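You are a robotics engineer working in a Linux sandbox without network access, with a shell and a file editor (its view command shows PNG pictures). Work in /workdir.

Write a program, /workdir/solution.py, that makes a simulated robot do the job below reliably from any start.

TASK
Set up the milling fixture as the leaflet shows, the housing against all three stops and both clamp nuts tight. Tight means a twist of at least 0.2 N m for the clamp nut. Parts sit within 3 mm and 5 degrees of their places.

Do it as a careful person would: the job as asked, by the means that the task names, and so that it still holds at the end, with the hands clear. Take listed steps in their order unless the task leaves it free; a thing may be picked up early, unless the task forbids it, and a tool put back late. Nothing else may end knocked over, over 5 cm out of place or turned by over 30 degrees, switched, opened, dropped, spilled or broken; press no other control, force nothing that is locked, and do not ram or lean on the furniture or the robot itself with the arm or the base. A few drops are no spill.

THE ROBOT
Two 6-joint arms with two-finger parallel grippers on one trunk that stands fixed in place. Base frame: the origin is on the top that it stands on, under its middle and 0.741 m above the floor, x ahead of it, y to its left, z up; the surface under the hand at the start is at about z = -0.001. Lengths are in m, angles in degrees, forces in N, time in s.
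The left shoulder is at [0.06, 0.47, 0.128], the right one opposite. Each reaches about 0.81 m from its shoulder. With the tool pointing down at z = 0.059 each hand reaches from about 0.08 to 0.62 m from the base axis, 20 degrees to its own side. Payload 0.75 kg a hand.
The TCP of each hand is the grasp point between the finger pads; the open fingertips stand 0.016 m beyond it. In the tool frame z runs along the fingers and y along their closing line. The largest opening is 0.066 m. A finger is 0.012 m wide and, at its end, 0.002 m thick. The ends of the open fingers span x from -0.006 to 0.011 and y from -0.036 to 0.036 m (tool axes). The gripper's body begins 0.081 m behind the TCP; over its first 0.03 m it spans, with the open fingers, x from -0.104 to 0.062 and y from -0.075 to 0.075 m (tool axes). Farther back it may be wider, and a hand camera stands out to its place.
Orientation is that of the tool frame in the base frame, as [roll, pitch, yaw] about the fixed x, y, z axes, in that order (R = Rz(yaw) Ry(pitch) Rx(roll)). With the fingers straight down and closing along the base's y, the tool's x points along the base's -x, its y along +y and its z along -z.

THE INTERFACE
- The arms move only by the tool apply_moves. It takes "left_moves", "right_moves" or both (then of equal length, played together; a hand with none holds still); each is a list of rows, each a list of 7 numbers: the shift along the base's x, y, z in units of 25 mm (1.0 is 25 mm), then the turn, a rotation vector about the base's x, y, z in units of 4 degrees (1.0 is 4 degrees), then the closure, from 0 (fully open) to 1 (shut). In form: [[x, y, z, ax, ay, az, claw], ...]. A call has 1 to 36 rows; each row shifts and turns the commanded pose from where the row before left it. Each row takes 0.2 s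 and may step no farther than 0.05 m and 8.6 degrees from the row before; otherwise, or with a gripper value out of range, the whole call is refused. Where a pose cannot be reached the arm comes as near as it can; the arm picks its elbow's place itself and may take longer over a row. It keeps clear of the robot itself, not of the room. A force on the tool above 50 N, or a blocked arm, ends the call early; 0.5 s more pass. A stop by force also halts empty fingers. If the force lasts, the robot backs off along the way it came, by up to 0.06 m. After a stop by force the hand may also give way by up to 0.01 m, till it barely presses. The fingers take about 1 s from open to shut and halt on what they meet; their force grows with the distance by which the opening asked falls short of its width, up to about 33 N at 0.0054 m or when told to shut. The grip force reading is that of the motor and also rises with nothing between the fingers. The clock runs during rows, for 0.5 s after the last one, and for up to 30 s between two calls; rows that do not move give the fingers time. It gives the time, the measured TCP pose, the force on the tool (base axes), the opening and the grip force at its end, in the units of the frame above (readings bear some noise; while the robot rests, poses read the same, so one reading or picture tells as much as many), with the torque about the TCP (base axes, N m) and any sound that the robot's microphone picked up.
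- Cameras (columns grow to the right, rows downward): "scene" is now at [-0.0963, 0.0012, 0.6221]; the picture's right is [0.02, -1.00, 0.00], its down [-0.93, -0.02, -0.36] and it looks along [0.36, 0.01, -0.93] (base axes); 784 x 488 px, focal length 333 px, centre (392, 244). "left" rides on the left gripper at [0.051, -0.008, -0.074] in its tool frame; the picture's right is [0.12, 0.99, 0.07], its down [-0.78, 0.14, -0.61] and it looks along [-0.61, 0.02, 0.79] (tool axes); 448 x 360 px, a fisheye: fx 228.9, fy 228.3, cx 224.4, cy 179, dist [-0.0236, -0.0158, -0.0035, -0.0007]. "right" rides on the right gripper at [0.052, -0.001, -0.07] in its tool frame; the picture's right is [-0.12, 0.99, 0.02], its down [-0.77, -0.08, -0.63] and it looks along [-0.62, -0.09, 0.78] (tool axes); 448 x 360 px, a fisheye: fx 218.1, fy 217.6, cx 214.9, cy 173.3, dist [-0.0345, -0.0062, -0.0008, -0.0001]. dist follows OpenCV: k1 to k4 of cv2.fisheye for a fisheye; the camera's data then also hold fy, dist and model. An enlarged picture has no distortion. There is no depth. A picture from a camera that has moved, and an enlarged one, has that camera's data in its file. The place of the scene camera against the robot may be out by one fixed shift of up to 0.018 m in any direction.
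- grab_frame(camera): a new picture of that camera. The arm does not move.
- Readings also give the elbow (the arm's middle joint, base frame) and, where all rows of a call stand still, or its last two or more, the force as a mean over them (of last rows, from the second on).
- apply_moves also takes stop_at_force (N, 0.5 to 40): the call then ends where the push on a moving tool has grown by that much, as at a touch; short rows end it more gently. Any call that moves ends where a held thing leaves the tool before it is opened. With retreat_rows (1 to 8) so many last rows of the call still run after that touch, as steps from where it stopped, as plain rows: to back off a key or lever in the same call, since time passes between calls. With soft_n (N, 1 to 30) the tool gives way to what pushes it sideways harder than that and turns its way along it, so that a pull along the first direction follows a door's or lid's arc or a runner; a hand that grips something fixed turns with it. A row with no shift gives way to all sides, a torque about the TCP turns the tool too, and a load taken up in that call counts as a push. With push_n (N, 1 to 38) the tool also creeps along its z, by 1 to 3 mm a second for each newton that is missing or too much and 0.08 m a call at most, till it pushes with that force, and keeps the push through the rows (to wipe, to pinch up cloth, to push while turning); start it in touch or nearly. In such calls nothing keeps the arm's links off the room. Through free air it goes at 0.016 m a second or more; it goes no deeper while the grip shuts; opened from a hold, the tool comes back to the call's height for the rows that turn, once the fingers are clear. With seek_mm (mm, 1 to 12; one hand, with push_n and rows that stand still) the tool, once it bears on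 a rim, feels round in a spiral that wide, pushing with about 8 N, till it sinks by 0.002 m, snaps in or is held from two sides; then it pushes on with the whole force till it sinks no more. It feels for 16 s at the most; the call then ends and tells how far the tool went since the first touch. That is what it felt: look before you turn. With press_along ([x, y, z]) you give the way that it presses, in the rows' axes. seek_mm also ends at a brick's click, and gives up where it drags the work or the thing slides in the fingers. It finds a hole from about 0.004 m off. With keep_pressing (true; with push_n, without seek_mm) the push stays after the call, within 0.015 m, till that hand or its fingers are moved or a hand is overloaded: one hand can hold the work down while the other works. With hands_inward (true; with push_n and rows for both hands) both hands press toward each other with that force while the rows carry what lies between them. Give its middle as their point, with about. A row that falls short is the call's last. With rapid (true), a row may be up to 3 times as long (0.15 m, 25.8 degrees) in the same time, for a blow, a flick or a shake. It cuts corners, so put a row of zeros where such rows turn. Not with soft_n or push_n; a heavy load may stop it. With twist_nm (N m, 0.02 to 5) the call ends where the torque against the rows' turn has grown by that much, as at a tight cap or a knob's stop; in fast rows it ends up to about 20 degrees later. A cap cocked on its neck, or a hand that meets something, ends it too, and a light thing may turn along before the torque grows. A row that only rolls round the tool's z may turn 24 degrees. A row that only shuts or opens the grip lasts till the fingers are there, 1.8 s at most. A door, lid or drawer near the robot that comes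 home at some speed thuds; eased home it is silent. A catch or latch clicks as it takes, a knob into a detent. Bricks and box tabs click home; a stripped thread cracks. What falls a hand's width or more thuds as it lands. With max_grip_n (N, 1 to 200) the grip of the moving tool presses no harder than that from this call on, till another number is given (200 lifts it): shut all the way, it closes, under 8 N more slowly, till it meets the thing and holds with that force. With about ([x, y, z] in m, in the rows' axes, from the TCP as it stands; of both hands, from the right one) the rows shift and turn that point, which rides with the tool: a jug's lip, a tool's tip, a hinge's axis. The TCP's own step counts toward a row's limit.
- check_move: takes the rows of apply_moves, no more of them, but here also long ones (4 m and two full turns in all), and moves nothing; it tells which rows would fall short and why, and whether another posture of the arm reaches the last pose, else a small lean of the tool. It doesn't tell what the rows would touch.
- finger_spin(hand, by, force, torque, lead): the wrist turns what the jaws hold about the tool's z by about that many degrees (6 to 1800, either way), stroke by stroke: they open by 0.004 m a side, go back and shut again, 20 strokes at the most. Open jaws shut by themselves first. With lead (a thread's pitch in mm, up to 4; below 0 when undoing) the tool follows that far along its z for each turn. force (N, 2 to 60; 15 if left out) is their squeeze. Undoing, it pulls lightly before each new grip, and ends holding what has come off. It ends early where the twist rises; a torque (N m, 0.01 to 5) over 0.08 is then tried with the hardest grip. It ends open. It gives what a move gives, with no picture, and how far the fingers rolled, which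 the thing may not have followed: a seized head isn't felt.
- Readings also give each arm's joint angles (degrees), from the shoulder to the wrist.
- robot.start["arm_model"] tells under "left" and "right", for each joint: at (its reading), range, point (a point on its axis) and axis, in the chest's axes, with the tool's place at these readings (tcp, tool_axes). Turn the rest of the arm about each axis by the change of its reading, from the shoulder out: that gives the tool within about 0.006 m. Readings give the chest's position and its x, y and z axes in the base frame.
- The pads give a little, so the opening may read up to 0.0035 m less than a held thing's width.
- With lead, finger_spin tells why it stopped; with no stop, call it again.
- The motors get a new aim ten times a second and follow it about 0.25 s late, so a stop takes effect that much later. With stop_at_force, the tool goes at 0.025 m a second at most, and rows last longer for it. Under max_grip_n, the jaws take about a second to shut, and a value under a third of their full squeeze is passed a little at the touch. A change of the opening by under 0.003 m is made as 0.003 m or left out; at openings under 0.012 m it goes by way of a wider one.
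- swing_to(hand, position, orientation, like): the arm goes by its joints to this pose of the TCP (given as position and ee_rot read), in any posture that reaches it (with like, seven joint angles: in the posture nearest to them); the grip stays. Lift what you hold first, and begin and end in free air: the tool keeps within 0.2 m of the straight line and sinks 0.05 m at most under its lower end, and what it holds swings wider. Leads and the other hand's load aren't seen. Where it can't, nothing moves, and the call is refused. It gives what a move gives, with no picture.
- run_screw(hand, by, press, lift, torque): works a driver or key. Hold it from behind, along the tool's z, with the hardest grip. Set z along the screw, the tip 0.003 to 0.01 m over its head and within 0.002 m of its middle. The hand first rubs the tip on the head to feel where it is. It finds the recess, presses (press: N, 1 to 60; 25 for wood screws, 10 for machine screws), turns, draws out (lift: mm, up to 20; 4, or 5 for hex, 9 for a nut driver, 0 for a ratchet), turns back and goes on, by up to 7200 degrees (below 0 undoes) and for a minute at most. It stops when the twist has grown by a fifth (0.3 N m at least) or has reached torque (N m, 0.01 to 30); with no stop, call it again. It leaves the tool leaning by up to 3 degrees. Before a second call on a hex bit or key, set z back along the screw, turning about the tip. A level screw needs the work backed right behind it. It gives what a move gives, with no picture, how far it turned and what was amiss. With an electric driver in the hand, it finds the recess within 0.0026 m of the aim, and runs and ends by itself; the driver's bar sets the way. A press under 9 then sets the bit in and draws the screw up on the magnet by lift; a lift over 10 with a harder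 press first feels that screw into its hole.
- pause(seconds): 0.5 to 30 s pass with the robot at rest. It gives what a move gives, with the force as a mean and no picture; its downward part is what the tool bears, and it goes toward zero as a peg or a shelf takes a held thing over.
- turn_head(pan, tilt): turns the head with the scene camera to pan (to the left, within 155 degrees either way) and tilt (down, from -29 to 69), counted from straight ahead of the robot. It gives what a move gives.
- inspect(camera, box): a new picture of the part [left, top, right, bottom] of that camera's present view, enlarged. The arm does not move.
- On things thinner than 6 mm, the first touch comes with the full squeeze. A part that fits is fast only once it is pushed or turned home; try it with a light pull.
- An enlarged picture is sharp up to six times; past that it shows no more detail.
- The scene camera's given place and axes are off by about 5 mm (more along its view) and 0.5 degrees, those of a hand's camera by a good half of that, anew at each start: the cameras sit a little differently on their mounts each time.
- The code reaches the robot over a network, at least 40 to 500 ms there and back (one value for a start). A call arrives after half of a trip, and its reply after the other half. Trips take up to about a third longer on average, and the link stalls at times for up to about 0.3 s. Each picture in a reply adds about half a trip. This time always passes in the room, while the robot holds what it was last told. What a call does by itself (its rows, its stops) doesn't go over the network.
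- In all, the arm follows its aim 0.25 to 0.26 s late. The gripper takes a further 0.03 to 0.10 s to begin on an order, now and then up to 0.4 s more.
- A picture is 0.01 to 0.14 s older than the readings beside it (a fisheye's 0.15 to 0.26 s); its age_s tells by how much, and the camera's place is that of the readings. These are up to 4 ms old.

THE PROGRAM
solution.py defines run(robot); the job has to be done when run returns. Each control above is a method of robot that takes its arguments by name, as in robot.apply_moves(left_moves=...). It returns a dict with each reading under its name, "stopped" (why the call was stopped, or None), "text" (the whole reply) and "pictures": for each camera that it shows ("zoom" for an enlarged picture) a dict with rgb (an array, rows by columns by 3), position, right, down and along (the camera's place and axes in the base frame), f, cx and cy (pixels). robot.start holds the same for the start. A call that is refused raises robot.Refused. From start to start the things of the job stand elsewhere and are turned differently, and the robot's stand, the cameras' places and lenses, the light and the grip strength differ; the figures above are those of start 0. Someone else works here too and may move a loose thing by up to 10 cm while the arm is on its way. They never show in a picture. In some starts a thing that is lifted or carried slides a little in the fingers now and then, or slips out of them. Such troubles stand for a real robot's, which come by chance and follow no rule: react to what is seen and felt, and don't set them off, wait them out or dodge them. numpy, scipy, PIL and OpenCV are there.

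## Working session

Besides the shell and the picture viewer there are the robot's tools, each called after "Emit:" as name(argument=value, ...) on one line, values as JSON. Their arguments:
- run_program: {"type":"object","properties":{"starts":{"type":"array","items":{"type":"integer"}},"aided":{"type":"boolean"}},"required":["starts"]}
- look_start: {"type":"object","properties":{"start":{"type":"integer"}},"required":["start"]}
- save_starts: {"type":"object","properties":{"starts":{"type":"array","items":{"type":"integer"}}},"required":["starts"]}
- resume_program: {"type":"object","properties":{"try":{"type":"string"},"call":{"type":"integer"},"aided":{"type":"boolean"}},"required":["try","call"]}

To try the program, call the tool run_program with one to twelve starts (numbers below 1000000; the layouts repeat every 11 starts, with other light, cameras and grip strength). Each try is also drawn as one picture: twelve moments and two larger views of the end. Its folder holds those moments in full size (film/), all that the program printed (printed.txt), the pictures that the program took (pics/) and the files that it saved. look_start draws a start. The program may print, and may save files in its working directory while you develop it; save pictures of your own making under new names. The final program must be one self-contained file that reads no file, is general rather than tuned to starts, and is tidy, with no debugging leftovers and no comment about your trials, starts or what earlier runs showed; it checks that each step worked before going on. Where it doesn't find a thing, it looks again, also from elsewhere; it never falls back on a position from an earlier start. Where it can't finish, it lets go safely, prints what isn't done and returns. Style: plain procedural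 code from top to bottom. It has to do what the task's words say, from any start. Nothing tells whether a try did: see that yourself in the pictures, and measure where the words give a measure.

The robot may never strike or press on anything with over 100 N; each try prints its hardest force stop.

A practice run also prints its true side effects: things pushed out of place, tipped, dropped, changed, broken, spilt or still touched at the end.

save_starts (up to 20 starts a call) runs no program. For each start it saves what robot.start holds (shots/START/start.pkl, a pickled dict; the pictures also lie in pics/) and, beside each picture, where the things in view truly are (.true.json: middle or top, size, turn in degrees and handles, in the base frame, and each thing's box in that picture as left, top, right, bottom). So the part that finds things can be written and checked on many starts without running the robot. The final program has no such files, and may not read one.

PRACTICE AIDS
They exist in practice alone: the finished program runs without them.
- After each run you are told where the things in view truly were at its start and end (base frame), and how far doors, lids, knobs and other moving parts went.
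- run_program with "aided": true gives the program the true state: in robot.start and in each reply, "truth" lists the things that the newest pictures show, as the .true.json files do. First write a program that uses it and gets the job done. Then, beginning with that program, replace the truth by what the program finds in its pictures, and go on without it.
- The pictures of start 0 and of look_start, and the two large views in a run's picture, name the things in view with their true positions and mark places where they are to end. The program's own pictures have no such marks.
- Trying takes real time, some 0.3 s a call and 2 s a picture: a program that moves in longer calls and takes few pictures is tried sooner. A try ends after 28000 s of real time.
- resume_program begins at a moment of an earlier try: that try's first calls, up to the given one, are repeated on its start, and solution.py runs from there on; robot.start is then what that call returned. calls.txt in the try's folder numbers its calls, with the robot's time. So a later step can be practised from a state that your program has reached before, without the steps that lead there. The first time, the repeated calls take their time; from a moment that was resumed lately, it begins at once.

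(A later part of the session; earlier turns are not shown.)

```bash
cd /workdir && wc -l src/*.py && cat src/z_main.py && cat src/dbg.py
```

```text
    72 src/a_base.py
   149 src/b_shapes.py
   220 src/c_arm.py
   146 src/d_cam.py
    91 src/dbg.py
   143 src/e_match.py
   104 src/f_world.py
    81 src/g_calib.py
   267 src/h_survey.py
   255 src/i_plan.py
   108 src/j_look.py
   203 src/k_handle.py
    67 src/l_nut.py
   166 src/z_main.py
  2072 total
# ---------------------------------------------------------------- the job

def measure_robot(job, pan, tilt):
    """Find the plate from the head and measure both arms against it. Tells whether that worked."""
    job["robot"].turn_head(pan=pan, tilt=tilt)
    job["lens"] = job["robot"].grab_frame(camera="scene")["pictures"]["scene"]
    job["camera"] = given_camera(job["lens"])
    view = scene_view(job, box_corners((20, -290, 14), (380, 290, 14)) + [0, 8 * pan, 0])
    seen = sight_plate(view, pose((200, 8 * pan, 14), rot_z(-90)), 1, (290, 180), 180)
    if not seen:
        return False
    job["first plate"], job["sight"] = view["pose"] @ inv(seen[0]), (seen[0], sight_weight(seen[1]))
    for arm in job["arms"]:
        arm["sights"] = []
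    job.pop("fit", None)
    misfit = adjust(job)
    job["grey"] = plate_grey(job, dict(view, pose=job["camera"]))
    job["arms"][1]["wall"] = find_wall(job)
    find_leaflet(job)
    for arm in job["arms"]:
        for sight in CALIBRATION_VIEWS:
            look_at_plate(job, arm, *sight)
            if len(arm["sights"]) == 1 or sight is CALIBRATION_VIEWS[-1]:
                misfit = adjust(job)
        park(job, arm)
    return misfit < 2 and all(len(arm["sights"]) >= 5 for arm in job["arms"])


def get_ready(job):
    """Measure the robot and find the parts. Tells whether the work can begin."""
    for arm in job["arms"]:
        move(arm, [shifted(tool_pose(arm), UP * 20), parking_pose(arm)], rest=2)
        look_at_fingers(arm)
    if not any(measure_robot(job, pan, tilt) for pan, tilt in ((0, 66), (0, 63), (12, 66), (-12, 66))):
        return False
    find_leaflet(job)
    survey(job, table_views(job))
    if lacking(job):
        log("HAND VIEWS at first", lacking(job))  #DBG
        survey(job, hand_table_views(job))
    note_racks(job)
    return True


def next_part(job, kind, seat):
    """The part that is on its way to a seat, or else of the loose ones of its kind the one toward the seat's side."""
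    loose = [thing for thing in job["things"] if thing["kind"] == kind and not thing["done"]]
    begun = [arm["held"] for arm in job["arms"] if arm["held"]] or [thing for thing in loose if thing["meant for"] == seat]
    rank = sorted(step[1] for step in open_steps(job) if step[0] == kind).index(seat)
    loose = begun or sorted(loose, key=lambda thing: -thing["pose"][1, 3])[:rank + 1]
    return loose[-1] if loose else None


def look_round(job, step):
    """See anew where the plate and the loose parts are: from the head and, if the step's part is lacking, from the hands."""
    for arm in job["arms"]:
        park(job, arm)
    find_plate(job)
    if any(arm["held"] for arm in job["arms"]):
        return
    views = table_views(job)
    for thing in [thing for thing in job["things"] if not thing["done"]]:
        around = [body for body in bodies(job, thing, racks=False) if body[0] is not MAST]
        if thing["meant for"] == step[1] or seen_at(job, views, thing["kind"], thing["pose"], around)[0] < .3:
            log("LOST", thing["kind"], thing["pose"][:3, 3])  #DBG
            forget(job, thing)
    survey(job, views, step)
    if step[0] in lacking(job):
        log("HAND VIEWS")  #DBG
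        survey(job, hand_table_views(job), step)


def sits_right(job, thing, seat):
    off = inv(seat_pose(job, seat)) @ thing["pose"]
    turn = 0 if SHAPES[thing["kind"]]["round"] else heading(off[:, 0])
    if not near_seat(job, thing, seat):
        return False
    log("placed", thing["kind"], off[:3, 3], turn)  #DBG
    if thing["kind"] == "housing":
        gaps = apply(off, HOLES[3:6]) - HOLES[3:6]
        allowed = .2 * job["presses"] + (.1 if job["checked"] else -.3)
        return max(-gaps[0, 1], -gaps[1, 1], gaps[2, 0]) < allowed and norm(off[:2, 3]) < 3
    return thing["kind"] == "nut" or norm(off[:3, 3]) < 2.5 and abs(turn) < 3


def advance(job, thing, seat):
    """Carry a part to its seat or to a stopover, unless it sits right already. Tells whether that went as planned."""
    thing["meant for"] = seat
    carry = plan_carry(job, thing, seat)
    if not carry:
        if thing["examined"] and not any(arm["held"] for arm in job["arms"]) and not near_seat(job, thing, seat):
            fish_out(job, thing)
        return False
    arm = carry["arm"]
    make_way(job, arm)
    if not (arm["held"] or approach(job, thing, carry) and (sits_right(job, thing, seat) or take_hold(job, thing, carry))):
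        job["failed"].append(carry["from"]["pose"] @ carry["grip"])
        return False
    if arm["held"] and not put_down(job, thing, carry):
        job["failed"] += [carry["to"]["pose"] @ carry["grip"]] * int(holding(arm))
        return False
    if sits_right(job, thing, seat):
        thing["seat"] = seat
        thing["done"] = thing["kind"] != "nut" or tighten(job, thing, carry)
    return True


def recover(job, step, stuck):
    """After a mishap: note a part that has left the fingers, put one back that won't go in, and look round."""
    for arm in job["arms"]:
        if arm["held"] and not holding(arm):
            arm["held"]["pose"] = tool_pose(arm)
            forget(job, arm["held"])
            arm["held"], arm["claw"], job["checked"] = None, 0.0, False
        elif arm["held"] and stuck:
            put_back(job, arm)
    look_round(job, step)


def work(job):
    """Take the leaflet's steps in their order. Before a nut goes on, the parts that it will clamp are checked again."""
    tries = dict.fromkeys(STEPS, 0)
    while open_steps(job) and max(tries.values()) < 12:
        step = kind, seat = open_steps(job)[0]
        held = any(arm["held"] for arm in job["arms"])
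        if kind == "nut" and not job["checked"] and not held:
            job["checked"] = True
            clamped = [nut[0] for nut in job["twists"]]
            for thing in job["things"]:
                if thing["kind"] == "housing" and not clamped or thing["kind"] == "strap" and thing["seat"][0] not in clamped:
                    thing["done"] = False
            continue
        checkpoint(job)  #DBG
        tries[step] += 1
        thing = next_part(job, kind, seat)
        if not (thing and advance(job, thing, seat)):
            log("TROUBLE", kind, [(bool(arm["held"]), arm["width"]) for arm in job["arms"]])  #DBG
            tries[step] += 3 * (not thing)
            recover(job, step, held)


def finish(job):
    """Let go of what is still held, take the hands clear and tell what isn't done."""
    for arm in job["arms"]:
        if arm["held"]:
            put_back(job, arm)
        park(job, arm)
    for kind, seat in open_steps(job):
        print(f"Not done: the {kind} at ({seat[0]:.0f}, {seat[1]:.0f}) mm on the plate.")
    final_report(job); gap_report(job)  #DBG


def run(robot):
    robot = Spy(robot)  #DBG
    job = {"robot": robot, "things": [], "racks": [], "failed": [], "last seen": {}, "first tones": {}, "twists": {},
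           "presses": 0, "checked": False}
    if restore(job): work(job); return finish(job)  #DBG
    job["arms"] = [make_arm(robot, side) for side in ("left", "right")]
    if not get_ready(job):
        print("Not done: all steps, as the fixture's plate could not be found and measured.")
        return
    try:
        work(job)
    except robot.Refused as refusal:
        print(f"The robot refused a call: {refusal}")
    finish(job)
import pickle, time, os
np.set_printoptions(precision=2, suppress=True, linewidth=220)
DBG = {"n": 0, "t": 0.0, "t0": time.time(), "truth": None, "job": None}
def _fmt(a): return " ".join("%.2f" % x if isinstance(x, (float, np.floating)) else str(x) for x in a)
def log(*a):
    with open("log.txt", "a") as f: f.write("[%d %.0fs] %s\n" % (DBG["n"], DBG["t"], _fmt(a)))
def trace(*a): log("   .", *a)
def keep_view(view, arm):
    view["id"] = DBG["n"]
    os.makedirs("views", exist_ok=True)
    d = {k: v for k, v in view.items() if k not in ("rgb", "tone")}
    d["png"] = cv2.imencode(".png", view["rgb"])[1]
    if arm: d.update(joints=arm["joints"], side=arm["side"], mount=arm["mount"], errors=arm["errors"], held=arm.get("held"))
    job = DBG["job"]
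    if job: d["job"] = {k: v for k, v in job.items() if k not in ("robot", "arms", "lens", "sights", "first tones")}
    pickle.dump(d, open("views/%03d.pkl" % DBG["n"], "wb"))
class Spy:
    def __init__(s, r): s.r = r; s.start = r.start; s.Refused = r.Refused; DBG["truth"] = r.start.get("truth")
    def __reduce__(s): return (int, ())
    def __getattr__(s, k):
        def f(**kw):
            out = getattr(s.r, k)(**kw)
            DBG["n"] += 1; DBG["t"] = out.get("t", DBG["t"])
            if out.get("truth"): DBG["truth"] = out["truth"]
            if k != "inspect":
                with open("calls.pkl", "ab") as fh: pickle.dump((DBG["n"], k, kw, {a: b for a, b in out.items() if a != "pictures"}), fh)
            return out
        return f
def truth(name): return [t for t in DBG["truth"] or [] if t["name"] == name]
def checkpoint(job):
    d = {k: v for k, v in job.items() if k not in ("robot", "first tones")}
    if not os.path.exists("tones.pkl"): pickle.dump({k: v.astype("f2") for k, v in job["first tones"].items()}, open("tones.pkl", "wb"))
    pickle.dump(d, open("ck%d.pkl" % DBG["n"], "wb")); log("checkpoint", DBG["n"])
def restore(job):
    robot = job["robot"]; DBG["job"] = job
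    if "arm_model" in robot.start and robot.start.get("t", 0) == 0: return False
    me = os.getcwd().split("start")[-1].split("_")[0]
    run, n = [l.split() for l in open("/workdir/resume.txt") if l.split()[0].endswith("start" + me)][-1]
    job.update(pickle.load(open("/workdir/runs/%s/ck%s.pkl" % (run, n), "rb"))); DBG["n"] = int(n)
    job.setdefault("last seen", {}); [t.setdefault("examined", False) for t in job["things"]]
    for a in job["arms"]: a["robot"] = robot; a.setdefault("grey", job["grey"])
    if os.path.exists("/workdir/runs/%s/tones.pkl" % run): job["first tones"] = pickle.load(open("/workdir/runs/%s/tones.pkl" % run, "rb"))
    return True
TRUE_NAMES = {"housing": "bearing housing", "strap": "strap clamp", "nut": "clamp nut"}
def versus(job, kind, T):
    p = apply(T, SHAPES[kind]["middle"] * job["scale"]); c = truth(TRUE_NAMES.get(kind, kind))
    if not c: return ""
    t = min(c, key=lambda t: norm(np.array(t["centre"]) * 1000 - p))
    return "TRUE%s tilt %s/%.1f" % ((np.array(t["centre"]) * 1000 - p).round(1), t["tilt"], angle_between(T[:3, 2], UP))
def near_truth(T):
    return [(t["centre"], t.get("yaw"), t["tilt"]) for t in truth("clamp nut") + truth("strap clamp") if norm(np.array(t["centre"][:2]) * 1000 - T[:2, 3]) < 25]
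def final_report(job):
    view = scene_view(job, apply(job["plate"], box_corners((-150, -80, 0), (150, 80, 60))))
    seated = [t for t in job["things"] if t["seat"]]
    plate, score = refine([(view, [placed(job, t["kind"], t["pose"]) for t in seated])], SHAPES["plate"], job["plate"], job["scale"], on_a_top(job["plate"], 4, 1), 4)
    set_plate(job, plate); out = []
    for t in seated:
        if t["kind"] in ("housing", "strap"):
            T, sc = refine([(view, [b for b in bodies(job, t) if b[0] is not MAST])], SHAPES[t["kind"]], t["pose"], job["scale"], on_a_top(t["pose"], 2, 2), 2.5)
            out.append("%s %.2f %s" % (t["kind"], sc, to_vector(inv(seat_pose(job, t["seat"])) @ T)[[0, 1, 5]].round(1)))
    log("END real", time.time() - DBG["t0"], "open", len(open_steps(job)), *out)
DROPS = {}
def drop_hook(job, arm, where):
    start = int(os.getcwd().split("start")[-1].split("_")[0]); i = STEPS.index(open_steps(job)[0])
    if DROPS.get(start, {}).get(i, (None,))[0] == where and i not in job.setdefault("dropped", []):
        job["dropped"].append(i); step, tilt = DROPS[start][i][1:]
        T = shifted(tool_pose(arm), UP * step[2])
        move(arm, [T, shifted(T, [step[0], step[1], 0]) @ pose(PADS, rot_y(tilt)) @ pose(-PADS)], 20); set_opening(arm, 66); move(arm, [shifted(tool_pose(arm), UP * 40)]); set_opening(arm, 0)
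        log("DROP HOOK", arm["held"]["kind"])
def gap_report(job, tag="END"):
    s = job["scale"]; H = [t for t in job["things"] if t["kind"] == "housing" and t["seat"]]
    if not H: return
    arm = job["arms"][1]; out = []; make_way(job, arm)
    eye = apply(job["plate"], np.array([-53, 31, 0]) * s) + UP * 200
    goals = [pointing_down([0, 0, 0], heading(job["plate"][:, 0]) + yaw) for yaw in (-30, 0, -60, 30, 60)]
    goals = [shifted(T, eye - (T @ camera_seat(arm))[:3, 3]) for T in goals]
    goal = min(goals, key=lambda T: leeway(arm, T) < 0 or clearance(job, T, 66) < 5)
    arm["claw"] = 0.0
    travel(job, arm, goal); settle(arm, goal, (2, 5))
    view = hand_view(arm, apply(job["plate"], box_corners((-95, -58, 0), (60, 58, 42)) * s))
    parts = [b for b in bodies(job) if b[0] is not SHAPES["plate"]["solids"]] + [own_fingers(arm)]
    plate, p = refine([(view, parts)], SHAPES["plate"], job["plate"], s, on_a_top(job["plate"], 2, .5, .5), 3); set_plate(job, plate)
    view = hand_view(arm, apply(job["plate"], box_corners((-72, -33, 20), (54, 50, 42)) * s))
    B, b = refine([(view, bodies(job, H[0]) + [own_fingers(arm)])], SHAPES["housing"], H[0]["pose"], s, on_a_top(H[0]["pose"], 2, 1), 2)
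    for hole in HOLES[3:6]:
        P = [t for t in job["things"] if t["seat"] and norm(np.array(t["seat"][:3]) - hole) < 1][0]
        A, a = refine([(view, bodies(job, P) + [own_fingers(arm)])], SHAPES["stop pin"], P["pose"], s, on_a_top(P["pose"], 2, 0), 2)
        c = (inv(B) @ A)[:3, 3]
        out.append("%.2f(%.1f)%s" % (max(c[1] - 28 * s, -c[0] - 50 * s) - 9.5 * s, a, ((inv(plate) @ A)[:2, 3] - hole[:2] * s).round(1)))
    log(tag, "gaps", view["id"], *out, "H", to_vector(inv(plate) @ B)[[0, 1, 5]].round(1), b, p)
    if tag == "END": park(job, arm)
```

```bash
cd /workdir && cat src/a_base.py src/c_arm.py src/f_world.py
```

```text
"""Set up the milling fixture as the leaflet shows.

Lengths are in mm and angles in degrees; poses are 4x4 matrices in the base frame.
Shapes are given at nominal size; their common scale is measured at each start.
"""
import itertools

import cv2
import numpy as np
from numpy.linalg import inv, norm
from scipy import ndimage
from scipy.optimize import least_squares
from scipy.spatial.transform import Rotation
from scipy.stats import theilslopes

DEG = np.pi / 180
UP = np.array([0.0, 0.0, 1.0])


# ---------------------------------------------------------------- poses

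def rot_x(angle):
    c, s = np.cos(angle * DEG), np.sin(angle * DEG)
    return np.array([[1, 0, 0], [0, c, -s], [0, s, c]])


def rot_y(angle):
    c, s = np.cos(angle * DEG), np.sin(angle * DEG)
    return np.array([[c, 0, s], [0, 1, 0], [-s, 0, c]])


def rot_z(angle):
    c, s = np.cos(angle * DEG), np.sin(angle * DEG)
    return np.array([[c, -s, 0], [s, c, 0], [0, 0, 1]])


def pose(position=(0, 0, 0), rotation=np.eye(3)):
    T = np.eye(4)
    T[:3, :3], T[:3, 3] = rotation, position
    return T


def from_vector(v):
    return pose(v[:3], cv2.Rodrigues(np.asarray(v[3:6], float) * DEG)[0])


def to_vector(T):
    return np.r_[T[:3, 3], Rotation.from_matrix(T[:3, :3]).as_rotvec() / DEG]


def apply(T, points):
    return np.asarray(points, float) @ T[:3, :3].T + T[:3, 3]


def shifted(T, step):
    return pose(T[:3, 3] + step, T[:3, :3])


def unit(v):
    return v / (norm(v, axis=-1, keepdims=True) + 1e-12)


def angle_between(a, b):
    return np.arccos(np.clip(unit(a) @ unit(b), -1, 1)) / DEG


def heading(v):
    return np.arctan2(v[1], v[0]) / DEG


def wrapped(angle):
    return (angle + 180) % 360 - 180
# ---------------------------------------------------------------- the arms

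# Joints: waist, shoulder from the vertical, elbow from straight, forearm roll, wrist pitch, wrist roll.
JOINT_LOW = np.array([-150, -80, 22, -100, 14, -170])
JOINT_HIGH = np.array([150, 78, 160, 100, 120, 170])
ELBOW_BACK = np.array([-78, 0, 300])
# Spread of an arm's errors: joint zeros, joint flex per N m, place of its foot, seat of its camera.
ERROR_SPREAD = np.array([3, 2, 2, 4, 3, 3, 0, .08, .15, .3, .4, 0,
                         3, 3, 3, .3, .3, .1, 3.5, 3, 4.5, .35, .35, .35])


def forward(arm, q):
    waist = rot_z(q[0])
    forearm = waist @ rot_y(q[1] + q[2])
    tool = forearm @ rot_z(q[3]) @ rot_y(q[4]) @ rot_z(q[5])
    links = np.column_stack([(waist @ rot_y(q[1]))[:, 2], forearm[:, 2], tool[:, 2]])
    return pose(arm["shoulder"] + links @ arm["links"], tool)


def inverse(arm, T):
    upper, fore, hand = arm["links"]
    wrist = T[:3, 3] - hand * T[:3, 2] - arm["shoulder"]
    elbow = np.arccos(np.clip((wrist @ wrist - upper ** 2 - fore ** 2) / (2 * upper * fore), -1, 1))
    lean = np.arctan2(norm(wrist[:2]), wrist[2]) - np.arctan2(fore * np.sin(elbow), upper + fore * np.cos(elbow))
    M = (rot_z(heading(wrist)) @ rot_y((lean + elbow) / DEG)).T @ T[:3, :3]
    return np.array([heading(wrist) * DEG, lean, elbow, np.arctan2(M[1, 2], M[0, 2]),
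                     np.arccos(np.clip(M[2, 2], -1, 1)), np.arctan2(M[2, 1], -M[2, 0])]) / DEG


def weight_torques(q):
    """Rough torque of the arm's own weight on each joint, in N m."""
    forearm = rot_y(q[1] + q[2])
    rolled = forearm @ rot_z(q[3])
    hand = (rolled @ rot_y(q[4]))[:, 2]
    wrist = 0.8 * np.array([-hand[1], hand[0], 0])
    elbow = wrist[1] + 4.0 * forearm[0, 2]
    return np.array([0, elbow + 6.5 * np.sin(q[1] * DEG), elbow, wrist @ forearm[:, 2], wrist @ rolled[:, 1], 0])


def true_pose(arm, q, errors):
    return from_vector(errors[12:18]) @ forward(arm, q + errors[:6] + errors[6:12] * weight_torques(q))


def joints_for(arm, T):
    """The joint readings at which the tool truly stands at T."""
    errors = arm["errors"]
    q = inverse(arm, inv(from_vector(errors[12:18])) @ T) - errors[:6]
    q[5] = wrapped(q[5])
    return q - errors[6:12] * weight_torques(q)


def elbow_room(arm, q):
    """How far the back of the elbow is from the wall."""
    waist, shoulder = (q + arm["errors"][:6])[:2]
    return apply(inv(arm["wall"]), arm["shoulder"] + rot_z(waist) @ rot_y(shoulder) @ ELBOW_BACK)[1]


def leeway(arm, T, off_the_wall=10):
    """Roughly the degrees by which the arm at T stays within its joints' range and its elbow off the wall."""
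    q = joints_for(arm, T)
    return min((q - JOINT_LOW).min(), (JOINT_HIGH - q).min(), (elbow_room(arm, q) - off_the_wall) / 5)


def tool_pose(arm):
    return true_pose(arm, arm["joints"], arm["errors"])


def camera_seat(arm):
    return from_vector(arm["errors"][18:]) @ arm["mount"]


def read_pose(reading, side):
    turn = Rotation.from_euler("xyz", reading[side + "_ee_rot"], degrees=True).as_matrix()
    return pose(np.array(reading[side + "_position"]) * 1000, turn)


def given_camera(picture):
    return pose(np.array(picture["position"]) * 1000, Rotation.from_matrix(
        np.column_stack([picture["right"], picture["down"], picture["along"]])).as_matrix())


def make_arm(robot, side):
    start = robot.start
    model = start["arm_model"][side]
    points = np.array([model["point"][1], model["point"][3], model["point"][5], model["tcp"]]) * 1000
    arm = {"robot": robot, "side": side, "shoulder": points[0] + np.array(start["chest position"]) * 1000,
           "links": norm(np.diff(points, axis=0), axis=1), "errors": np.zeros(24), "claw": 0.0,
           "wall": pose((0, -590, 0)), "offset": np.zeros(6), "lens": start["pictures"][side],
           "sights": [], "fingertips seen": [], "held": None,
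           "mount": inv(read_pose(start, side)) @ given_camera(start["pictures"][side])}
    take_reading(arm, start)
    arm["command"] = forward(arm, arm["joints"] - sag(arm["joints"]))
    return arm


def take_reading(arm, reply):
    side = arm["side"]
    arm["reply"] = reply
    arm["joints"] = inverse(arm, read_pose(reply, side))
    arm["width"] = reply[side + "_grip_width"] * 1000
    arm["force"] = np.array(reply[side + "_ft_force"])


def dead_band(q):
    """How far each joint's command may lead it before friction lets it move."""
    return np.array([.3, .15, .45, .1, .1, .2]) + np.array([0, .075, 0, 0, 0, 0]) * np.abs(weight_torques(q))


def sag(q):
    return np.array([0, .15, .12, .45, 1.15, 0]) * weight_torques(q)


def strain(arm):
    """How far each joint's command leads it against friction and whatever the hand touches."""
    return inverse(arm, arm["command"]) - arm["joints"] + sag(arm["joints"]) - arm["offset"]


def rows_for(arm, commands):
    rows = []
    for last, T in zip([arm["command"], *commands], commands):
        turn = to_vector(pose(rotation=T[:3, :3] @ last[:3, :3].T))[3:]
        rows.append([float(v) for v in (*(T - last)[:3, 3] / 25, *turn / 4, arm["claw"])])
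    return rows


def play(arm, commands, touching=False, **options):
    """Send commanded poses as rows. Tells whether all of them ran."""
    for first in range(0, len(commands), 36):
        rows = rows_for(arm, commands[first:first + 36])
        try:
            reply = arm["robot"].apply_moves(**{arm["side"] + "_moves": rows}, **options)
        except arm["robot"].Refused:
            log("STOP refused")  #DBG
            return False
        arm["command"] = commands[first + len(rows) - 1]
        take_reading(arm, reply)
        if "heard" in reply["text"]: log("HEARD", reply["text"].split("heard")[1][:60])  #DBG
        if "upper arm on something outside" in reply["text"]:
            arm["wall"] = arm["wall"] @ pose((0, np.clip(elbow_room(arm, arm["joints"]), 0, 30), 0))
        if reply["stopped"] or "out of reach" in reply["text"]:
            log("STOP", arm["side"], reply["stopped"] or reply["text"].split("out of reach")[1][:150], arm["force"])  #DBG
            arm["command"] = read_pose(reply, arm["side"])
            return False
    if not touching:
        band = dead_band(arm["joints"])
        arm["offset"] += strain(arm) - np.clip(strain(arm), -band, band)
        if np.abs(arm["offset"]).max() > 3:
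            log("RESYNC", arm["offset"])  #DBG
            arm["command"], arm["offset"] = forward(arm, inverse(arm, arm["command"]) - arm["offset"]), np.zeros(6)
    return True


def route(arm, start, goal, stride):
    """Poses from start to goal that go round the shoulder and keep the wrist within its range."""
    q0, q1 = inverse(arm, start), inverse(arm, goal)
    ends = [T[:3, 3] - arm["shoulder"] for T in (start, goal)]
    c0, c1 = (np.array([norm(p[:2]), heading(p), p[2]]) for p in ends)
    for count in itertools.count(max(1, int(norm(ends[1] - ends[0]) / stride))):
        poses = [start]
        for t in np.arange(1, count + 1) / count:
            reach, azimuth, height = c0 + (c1 - c0) * t
            poses.append(pose(arm["shoulder"] + rot_z(azimuth) @ [reach, 0, height],
                              forward(arm, q0 + (q1 - q0) * t)[:3, :3]))
        steps = np.array([to_vector(inv(a) @ b) for a, b in zip(poses, poses[1:])])
        if norm(steps[:, :3], axis=1).max() <= stride and norm(steps[:, 3:], axis=1).max() <= 8.4:
            return poses[1:]


def move(arm, goals, stride=45, rest=0, **options):
    """Go through true tool poses, allowing for the sag and the friction of the joints, then rest for some rows."""
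    q, command, slack, commands = arm["joints"], arm["command"], np.zeros(6), []
    for goal in goals:
        target = joints_for(arm, goal)
        slack = np.where(np.abs(target - q) > 0.05, np.sign(target - q) * dead_band(target), slack)
        end = forward(arm, target + arm["offset"] + slack - sag(target))
        commands += route(arm, command, end, stride)
        q, command = target, end
    return play(arm, commands + [command] * rest, **options)


def settle(arm, goal, tolerance, point=FINGERTIPS, sunk=99):
    """Correct till a point of the tool is where the goal has it, within a tolerance sideways and one in height.

    It also ends when the point has sunk by the given depth under its goal.
    """
    for attempt in range(10):
        here = tool_pose(arm)
        miss = apply(goal, point) - apply(here, point)
        aside = miss + miss[2] * (apply(dipped(arm, here, 1), point) - apply(here, point))
        high = abs(miss[2]) / tolerance[1]
        if max(norm(aside[:2]) / tolerance[0], high) < 1 + attempt / 12 or miss[2] > sunk:
            trace("settled", attempt, aside[:2], miss[2], "tilt", to_vector(inv(here) @ goal)[3:])  #DBG
            return True
        turn = to_vector(inv(here) @ goal)[3:]
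        turn = from_vector(np.r_[point, turn - np.clip(turn, -.5, .5)]) @ pose(-point)
        step = np.clip(.8 * (miss if high > .5 else aside), -8, 8)
        if attempt == 9 or arm["force"][2] > 12 and step[2] <= 0 or not move(arm, [shifted(here @ turn, step)]):
            log("not settled", attempt, miss, arm["force"])  #DBG
            return False


def dipped(arm, T, depth):
    """The pose lowered by the shoulder alone, so that the other joints stay where friction holds them."""
    q = joints_for(arm, T)
    q[1] += depth / norm((T[:3, 3] - arm["shoulder"])[:2]) / DEG
    return true_pose(arm, q, arm["errors"])


def set_opening(arm, width):
    arm["claw"] = float(np.clip(1 - width / WIDEST, 0, 1))
    return play(arm, [arm["command"]], touching=True)


def pointing_down(position, yaw=0):
    return pose(position, rot_z(yaw) @ rot_y(180))


def parking_pose(arm):
    """High on the arm's own side, out of the scene camera's way."""
    return pointing_down([270, 0.85 * arm["shoulder"][1], 270])
# ---------------------------------------------------------------- what stands where

def placed(job, kind, T):
    return SHAPES[kind]["solids"], scaled(T, job["scale"])


def bodies(job, without=None, racks=True):
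    """Everything that is known to stand in the room, as pairs of solids and their frame."""
    held = [arm["held"] for arm in job["arms"]]
    things = [thing for thing in job["things"] if not any(thing is other for other in (without, *held))]
    return ([placed(job, thing["kind"], thing["pose"]) for thing in things] + job["racks"] * racks
            + [placed(job, "plate", job["plate"]), (MAST, pose())]
            + [(solids, pose(arm["shoulder"] * [1, 1, 0])) for arm in job["arms"] for solids in (ARM_FOOT, SOLE)])


def bodies_near(job, without, T):
    """What may be in the way of a hand at work near T; the feet's thin soles aren't, and parts may lie on them."""
    return [(solids, frame) for solids, frame in bodies(job, without)
            if solids is MAST or solids is not SOLE and norm((frame - T)[:2, 3]) < 400]


def distances(points, solids, frame):
    """About how far each point lies outside a body, up to 30 mm."""
    local, gaps = apply(inv(frame), points), np.full(len(points), 30.0)
    for body in solids:
        near = ((local - body["middle"]) ** 2).sum(1) < (body["radius"] + 30) ** 2
        if near.any():
            gaps[near] = np.minimum(gaps[near], (local[near] @ body["normals"].T - body["offsets"]).max(1))
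    return gaps


def lattice(outlines, counts):
    """Points all through a body between oblong outlines."""
    a, b, c = (t.reshape(-1, 1) for t in np.meshgrid(*(np.linspace(0, 1, n) for n in counts)))
    layers = [o[0] + a * (o[1] - o[0]) + b * (o[3] - o[0]) for o in outlines]
    return np.concatenate([low + c * (high - low) for low, high in zip(layers, layers[1:])])


FINGER_POINTS = np.r_[lattice(FINGER_END, (5, 3, 9)), lattice(FINGER_ROOT, (6, 3, 4))]
HAND_POINTS = np.concatenate([lattice(part, (6, 6, 3)) for part in HAND])


def hand_gaps(job, T, width, around):
    """The room between the hand at T and the table and each body, less a margin that grows behind the fingertips."""
    finger = FINGER_POINTS + [0, width / 2, 0]
    points = np.r_[finger, finger * [1, -1, 1], HAND_POINTS]
    margin, points = .5 + .05 * (FINGERTIPS[2] - points[:, 2]), apply(T, points)
    return np.array([(gaps - margin).min() for gaps in
                     [points[:, 2] - job["table"], apply(inv(job["arms"][1]["wall"]), points)[:, 1] + 15]
                     + [distances(points, *body) for body in around]])


def clearance(job, T, width):
    return hand_gaps(job, T, width, bodies(job)).min()


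def tumbled(pitch=0, spin=0):
    return rot_y(pitch) @ rot_z(spin)


def seat_pose(job, seat):
    """A seat is a place in the plate's frame with a turn about z; one on the table also tells the part's tumble."""
    return job["plate"] @ pose(np.array(seat[:3]) * job["scale"], rot_z(seat[3]) @ tumbled(*seat[4:]))


def on_the_table(seat):
    return len(seat) > 4


def upright(T):
    return T[2, 2] > .9


def shows_turn(form, T):
    return not form["round"] or abs(T[2, 2]) < .9


def resting_freedom(form, T, spread, turn, height=0.0):
    """The freedom of a part at rest; the slope of one that leans is open too."""
    leaning = np.abs(T[2, :3]).max() < .98
    return on_a_top(T, spread, turn * shows_turn(form, T), height + leaning, 6 * leaning)


def floor_under(T):
    """What hides the pegs of a part that stands upright at T."""
    return [(FLOOR, T)] if upright(T) else []


def middle_of(job, kind, T):
    return apply(T, SHAPES[kind]["middle"] * job["scale"])


def resting_height(kind, tumble):
    return -(SHAPES[kind]["corners"] @ tumbled(*tumble)[2]).min()


def open_steps(job):
    return [step for step in STEPS if not any(thing["done"] and thing["seat"] == step[1] for thing in job["things"])]


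def lacking(job):
    """The kinds of which not all parts have been found."""
    known = [thing["kind"] for thing in job["things"]]
    return [kind for kind in dict(STEPS) if known.count(kind) < sum(step[0] == kind for step in STEPS)]
```

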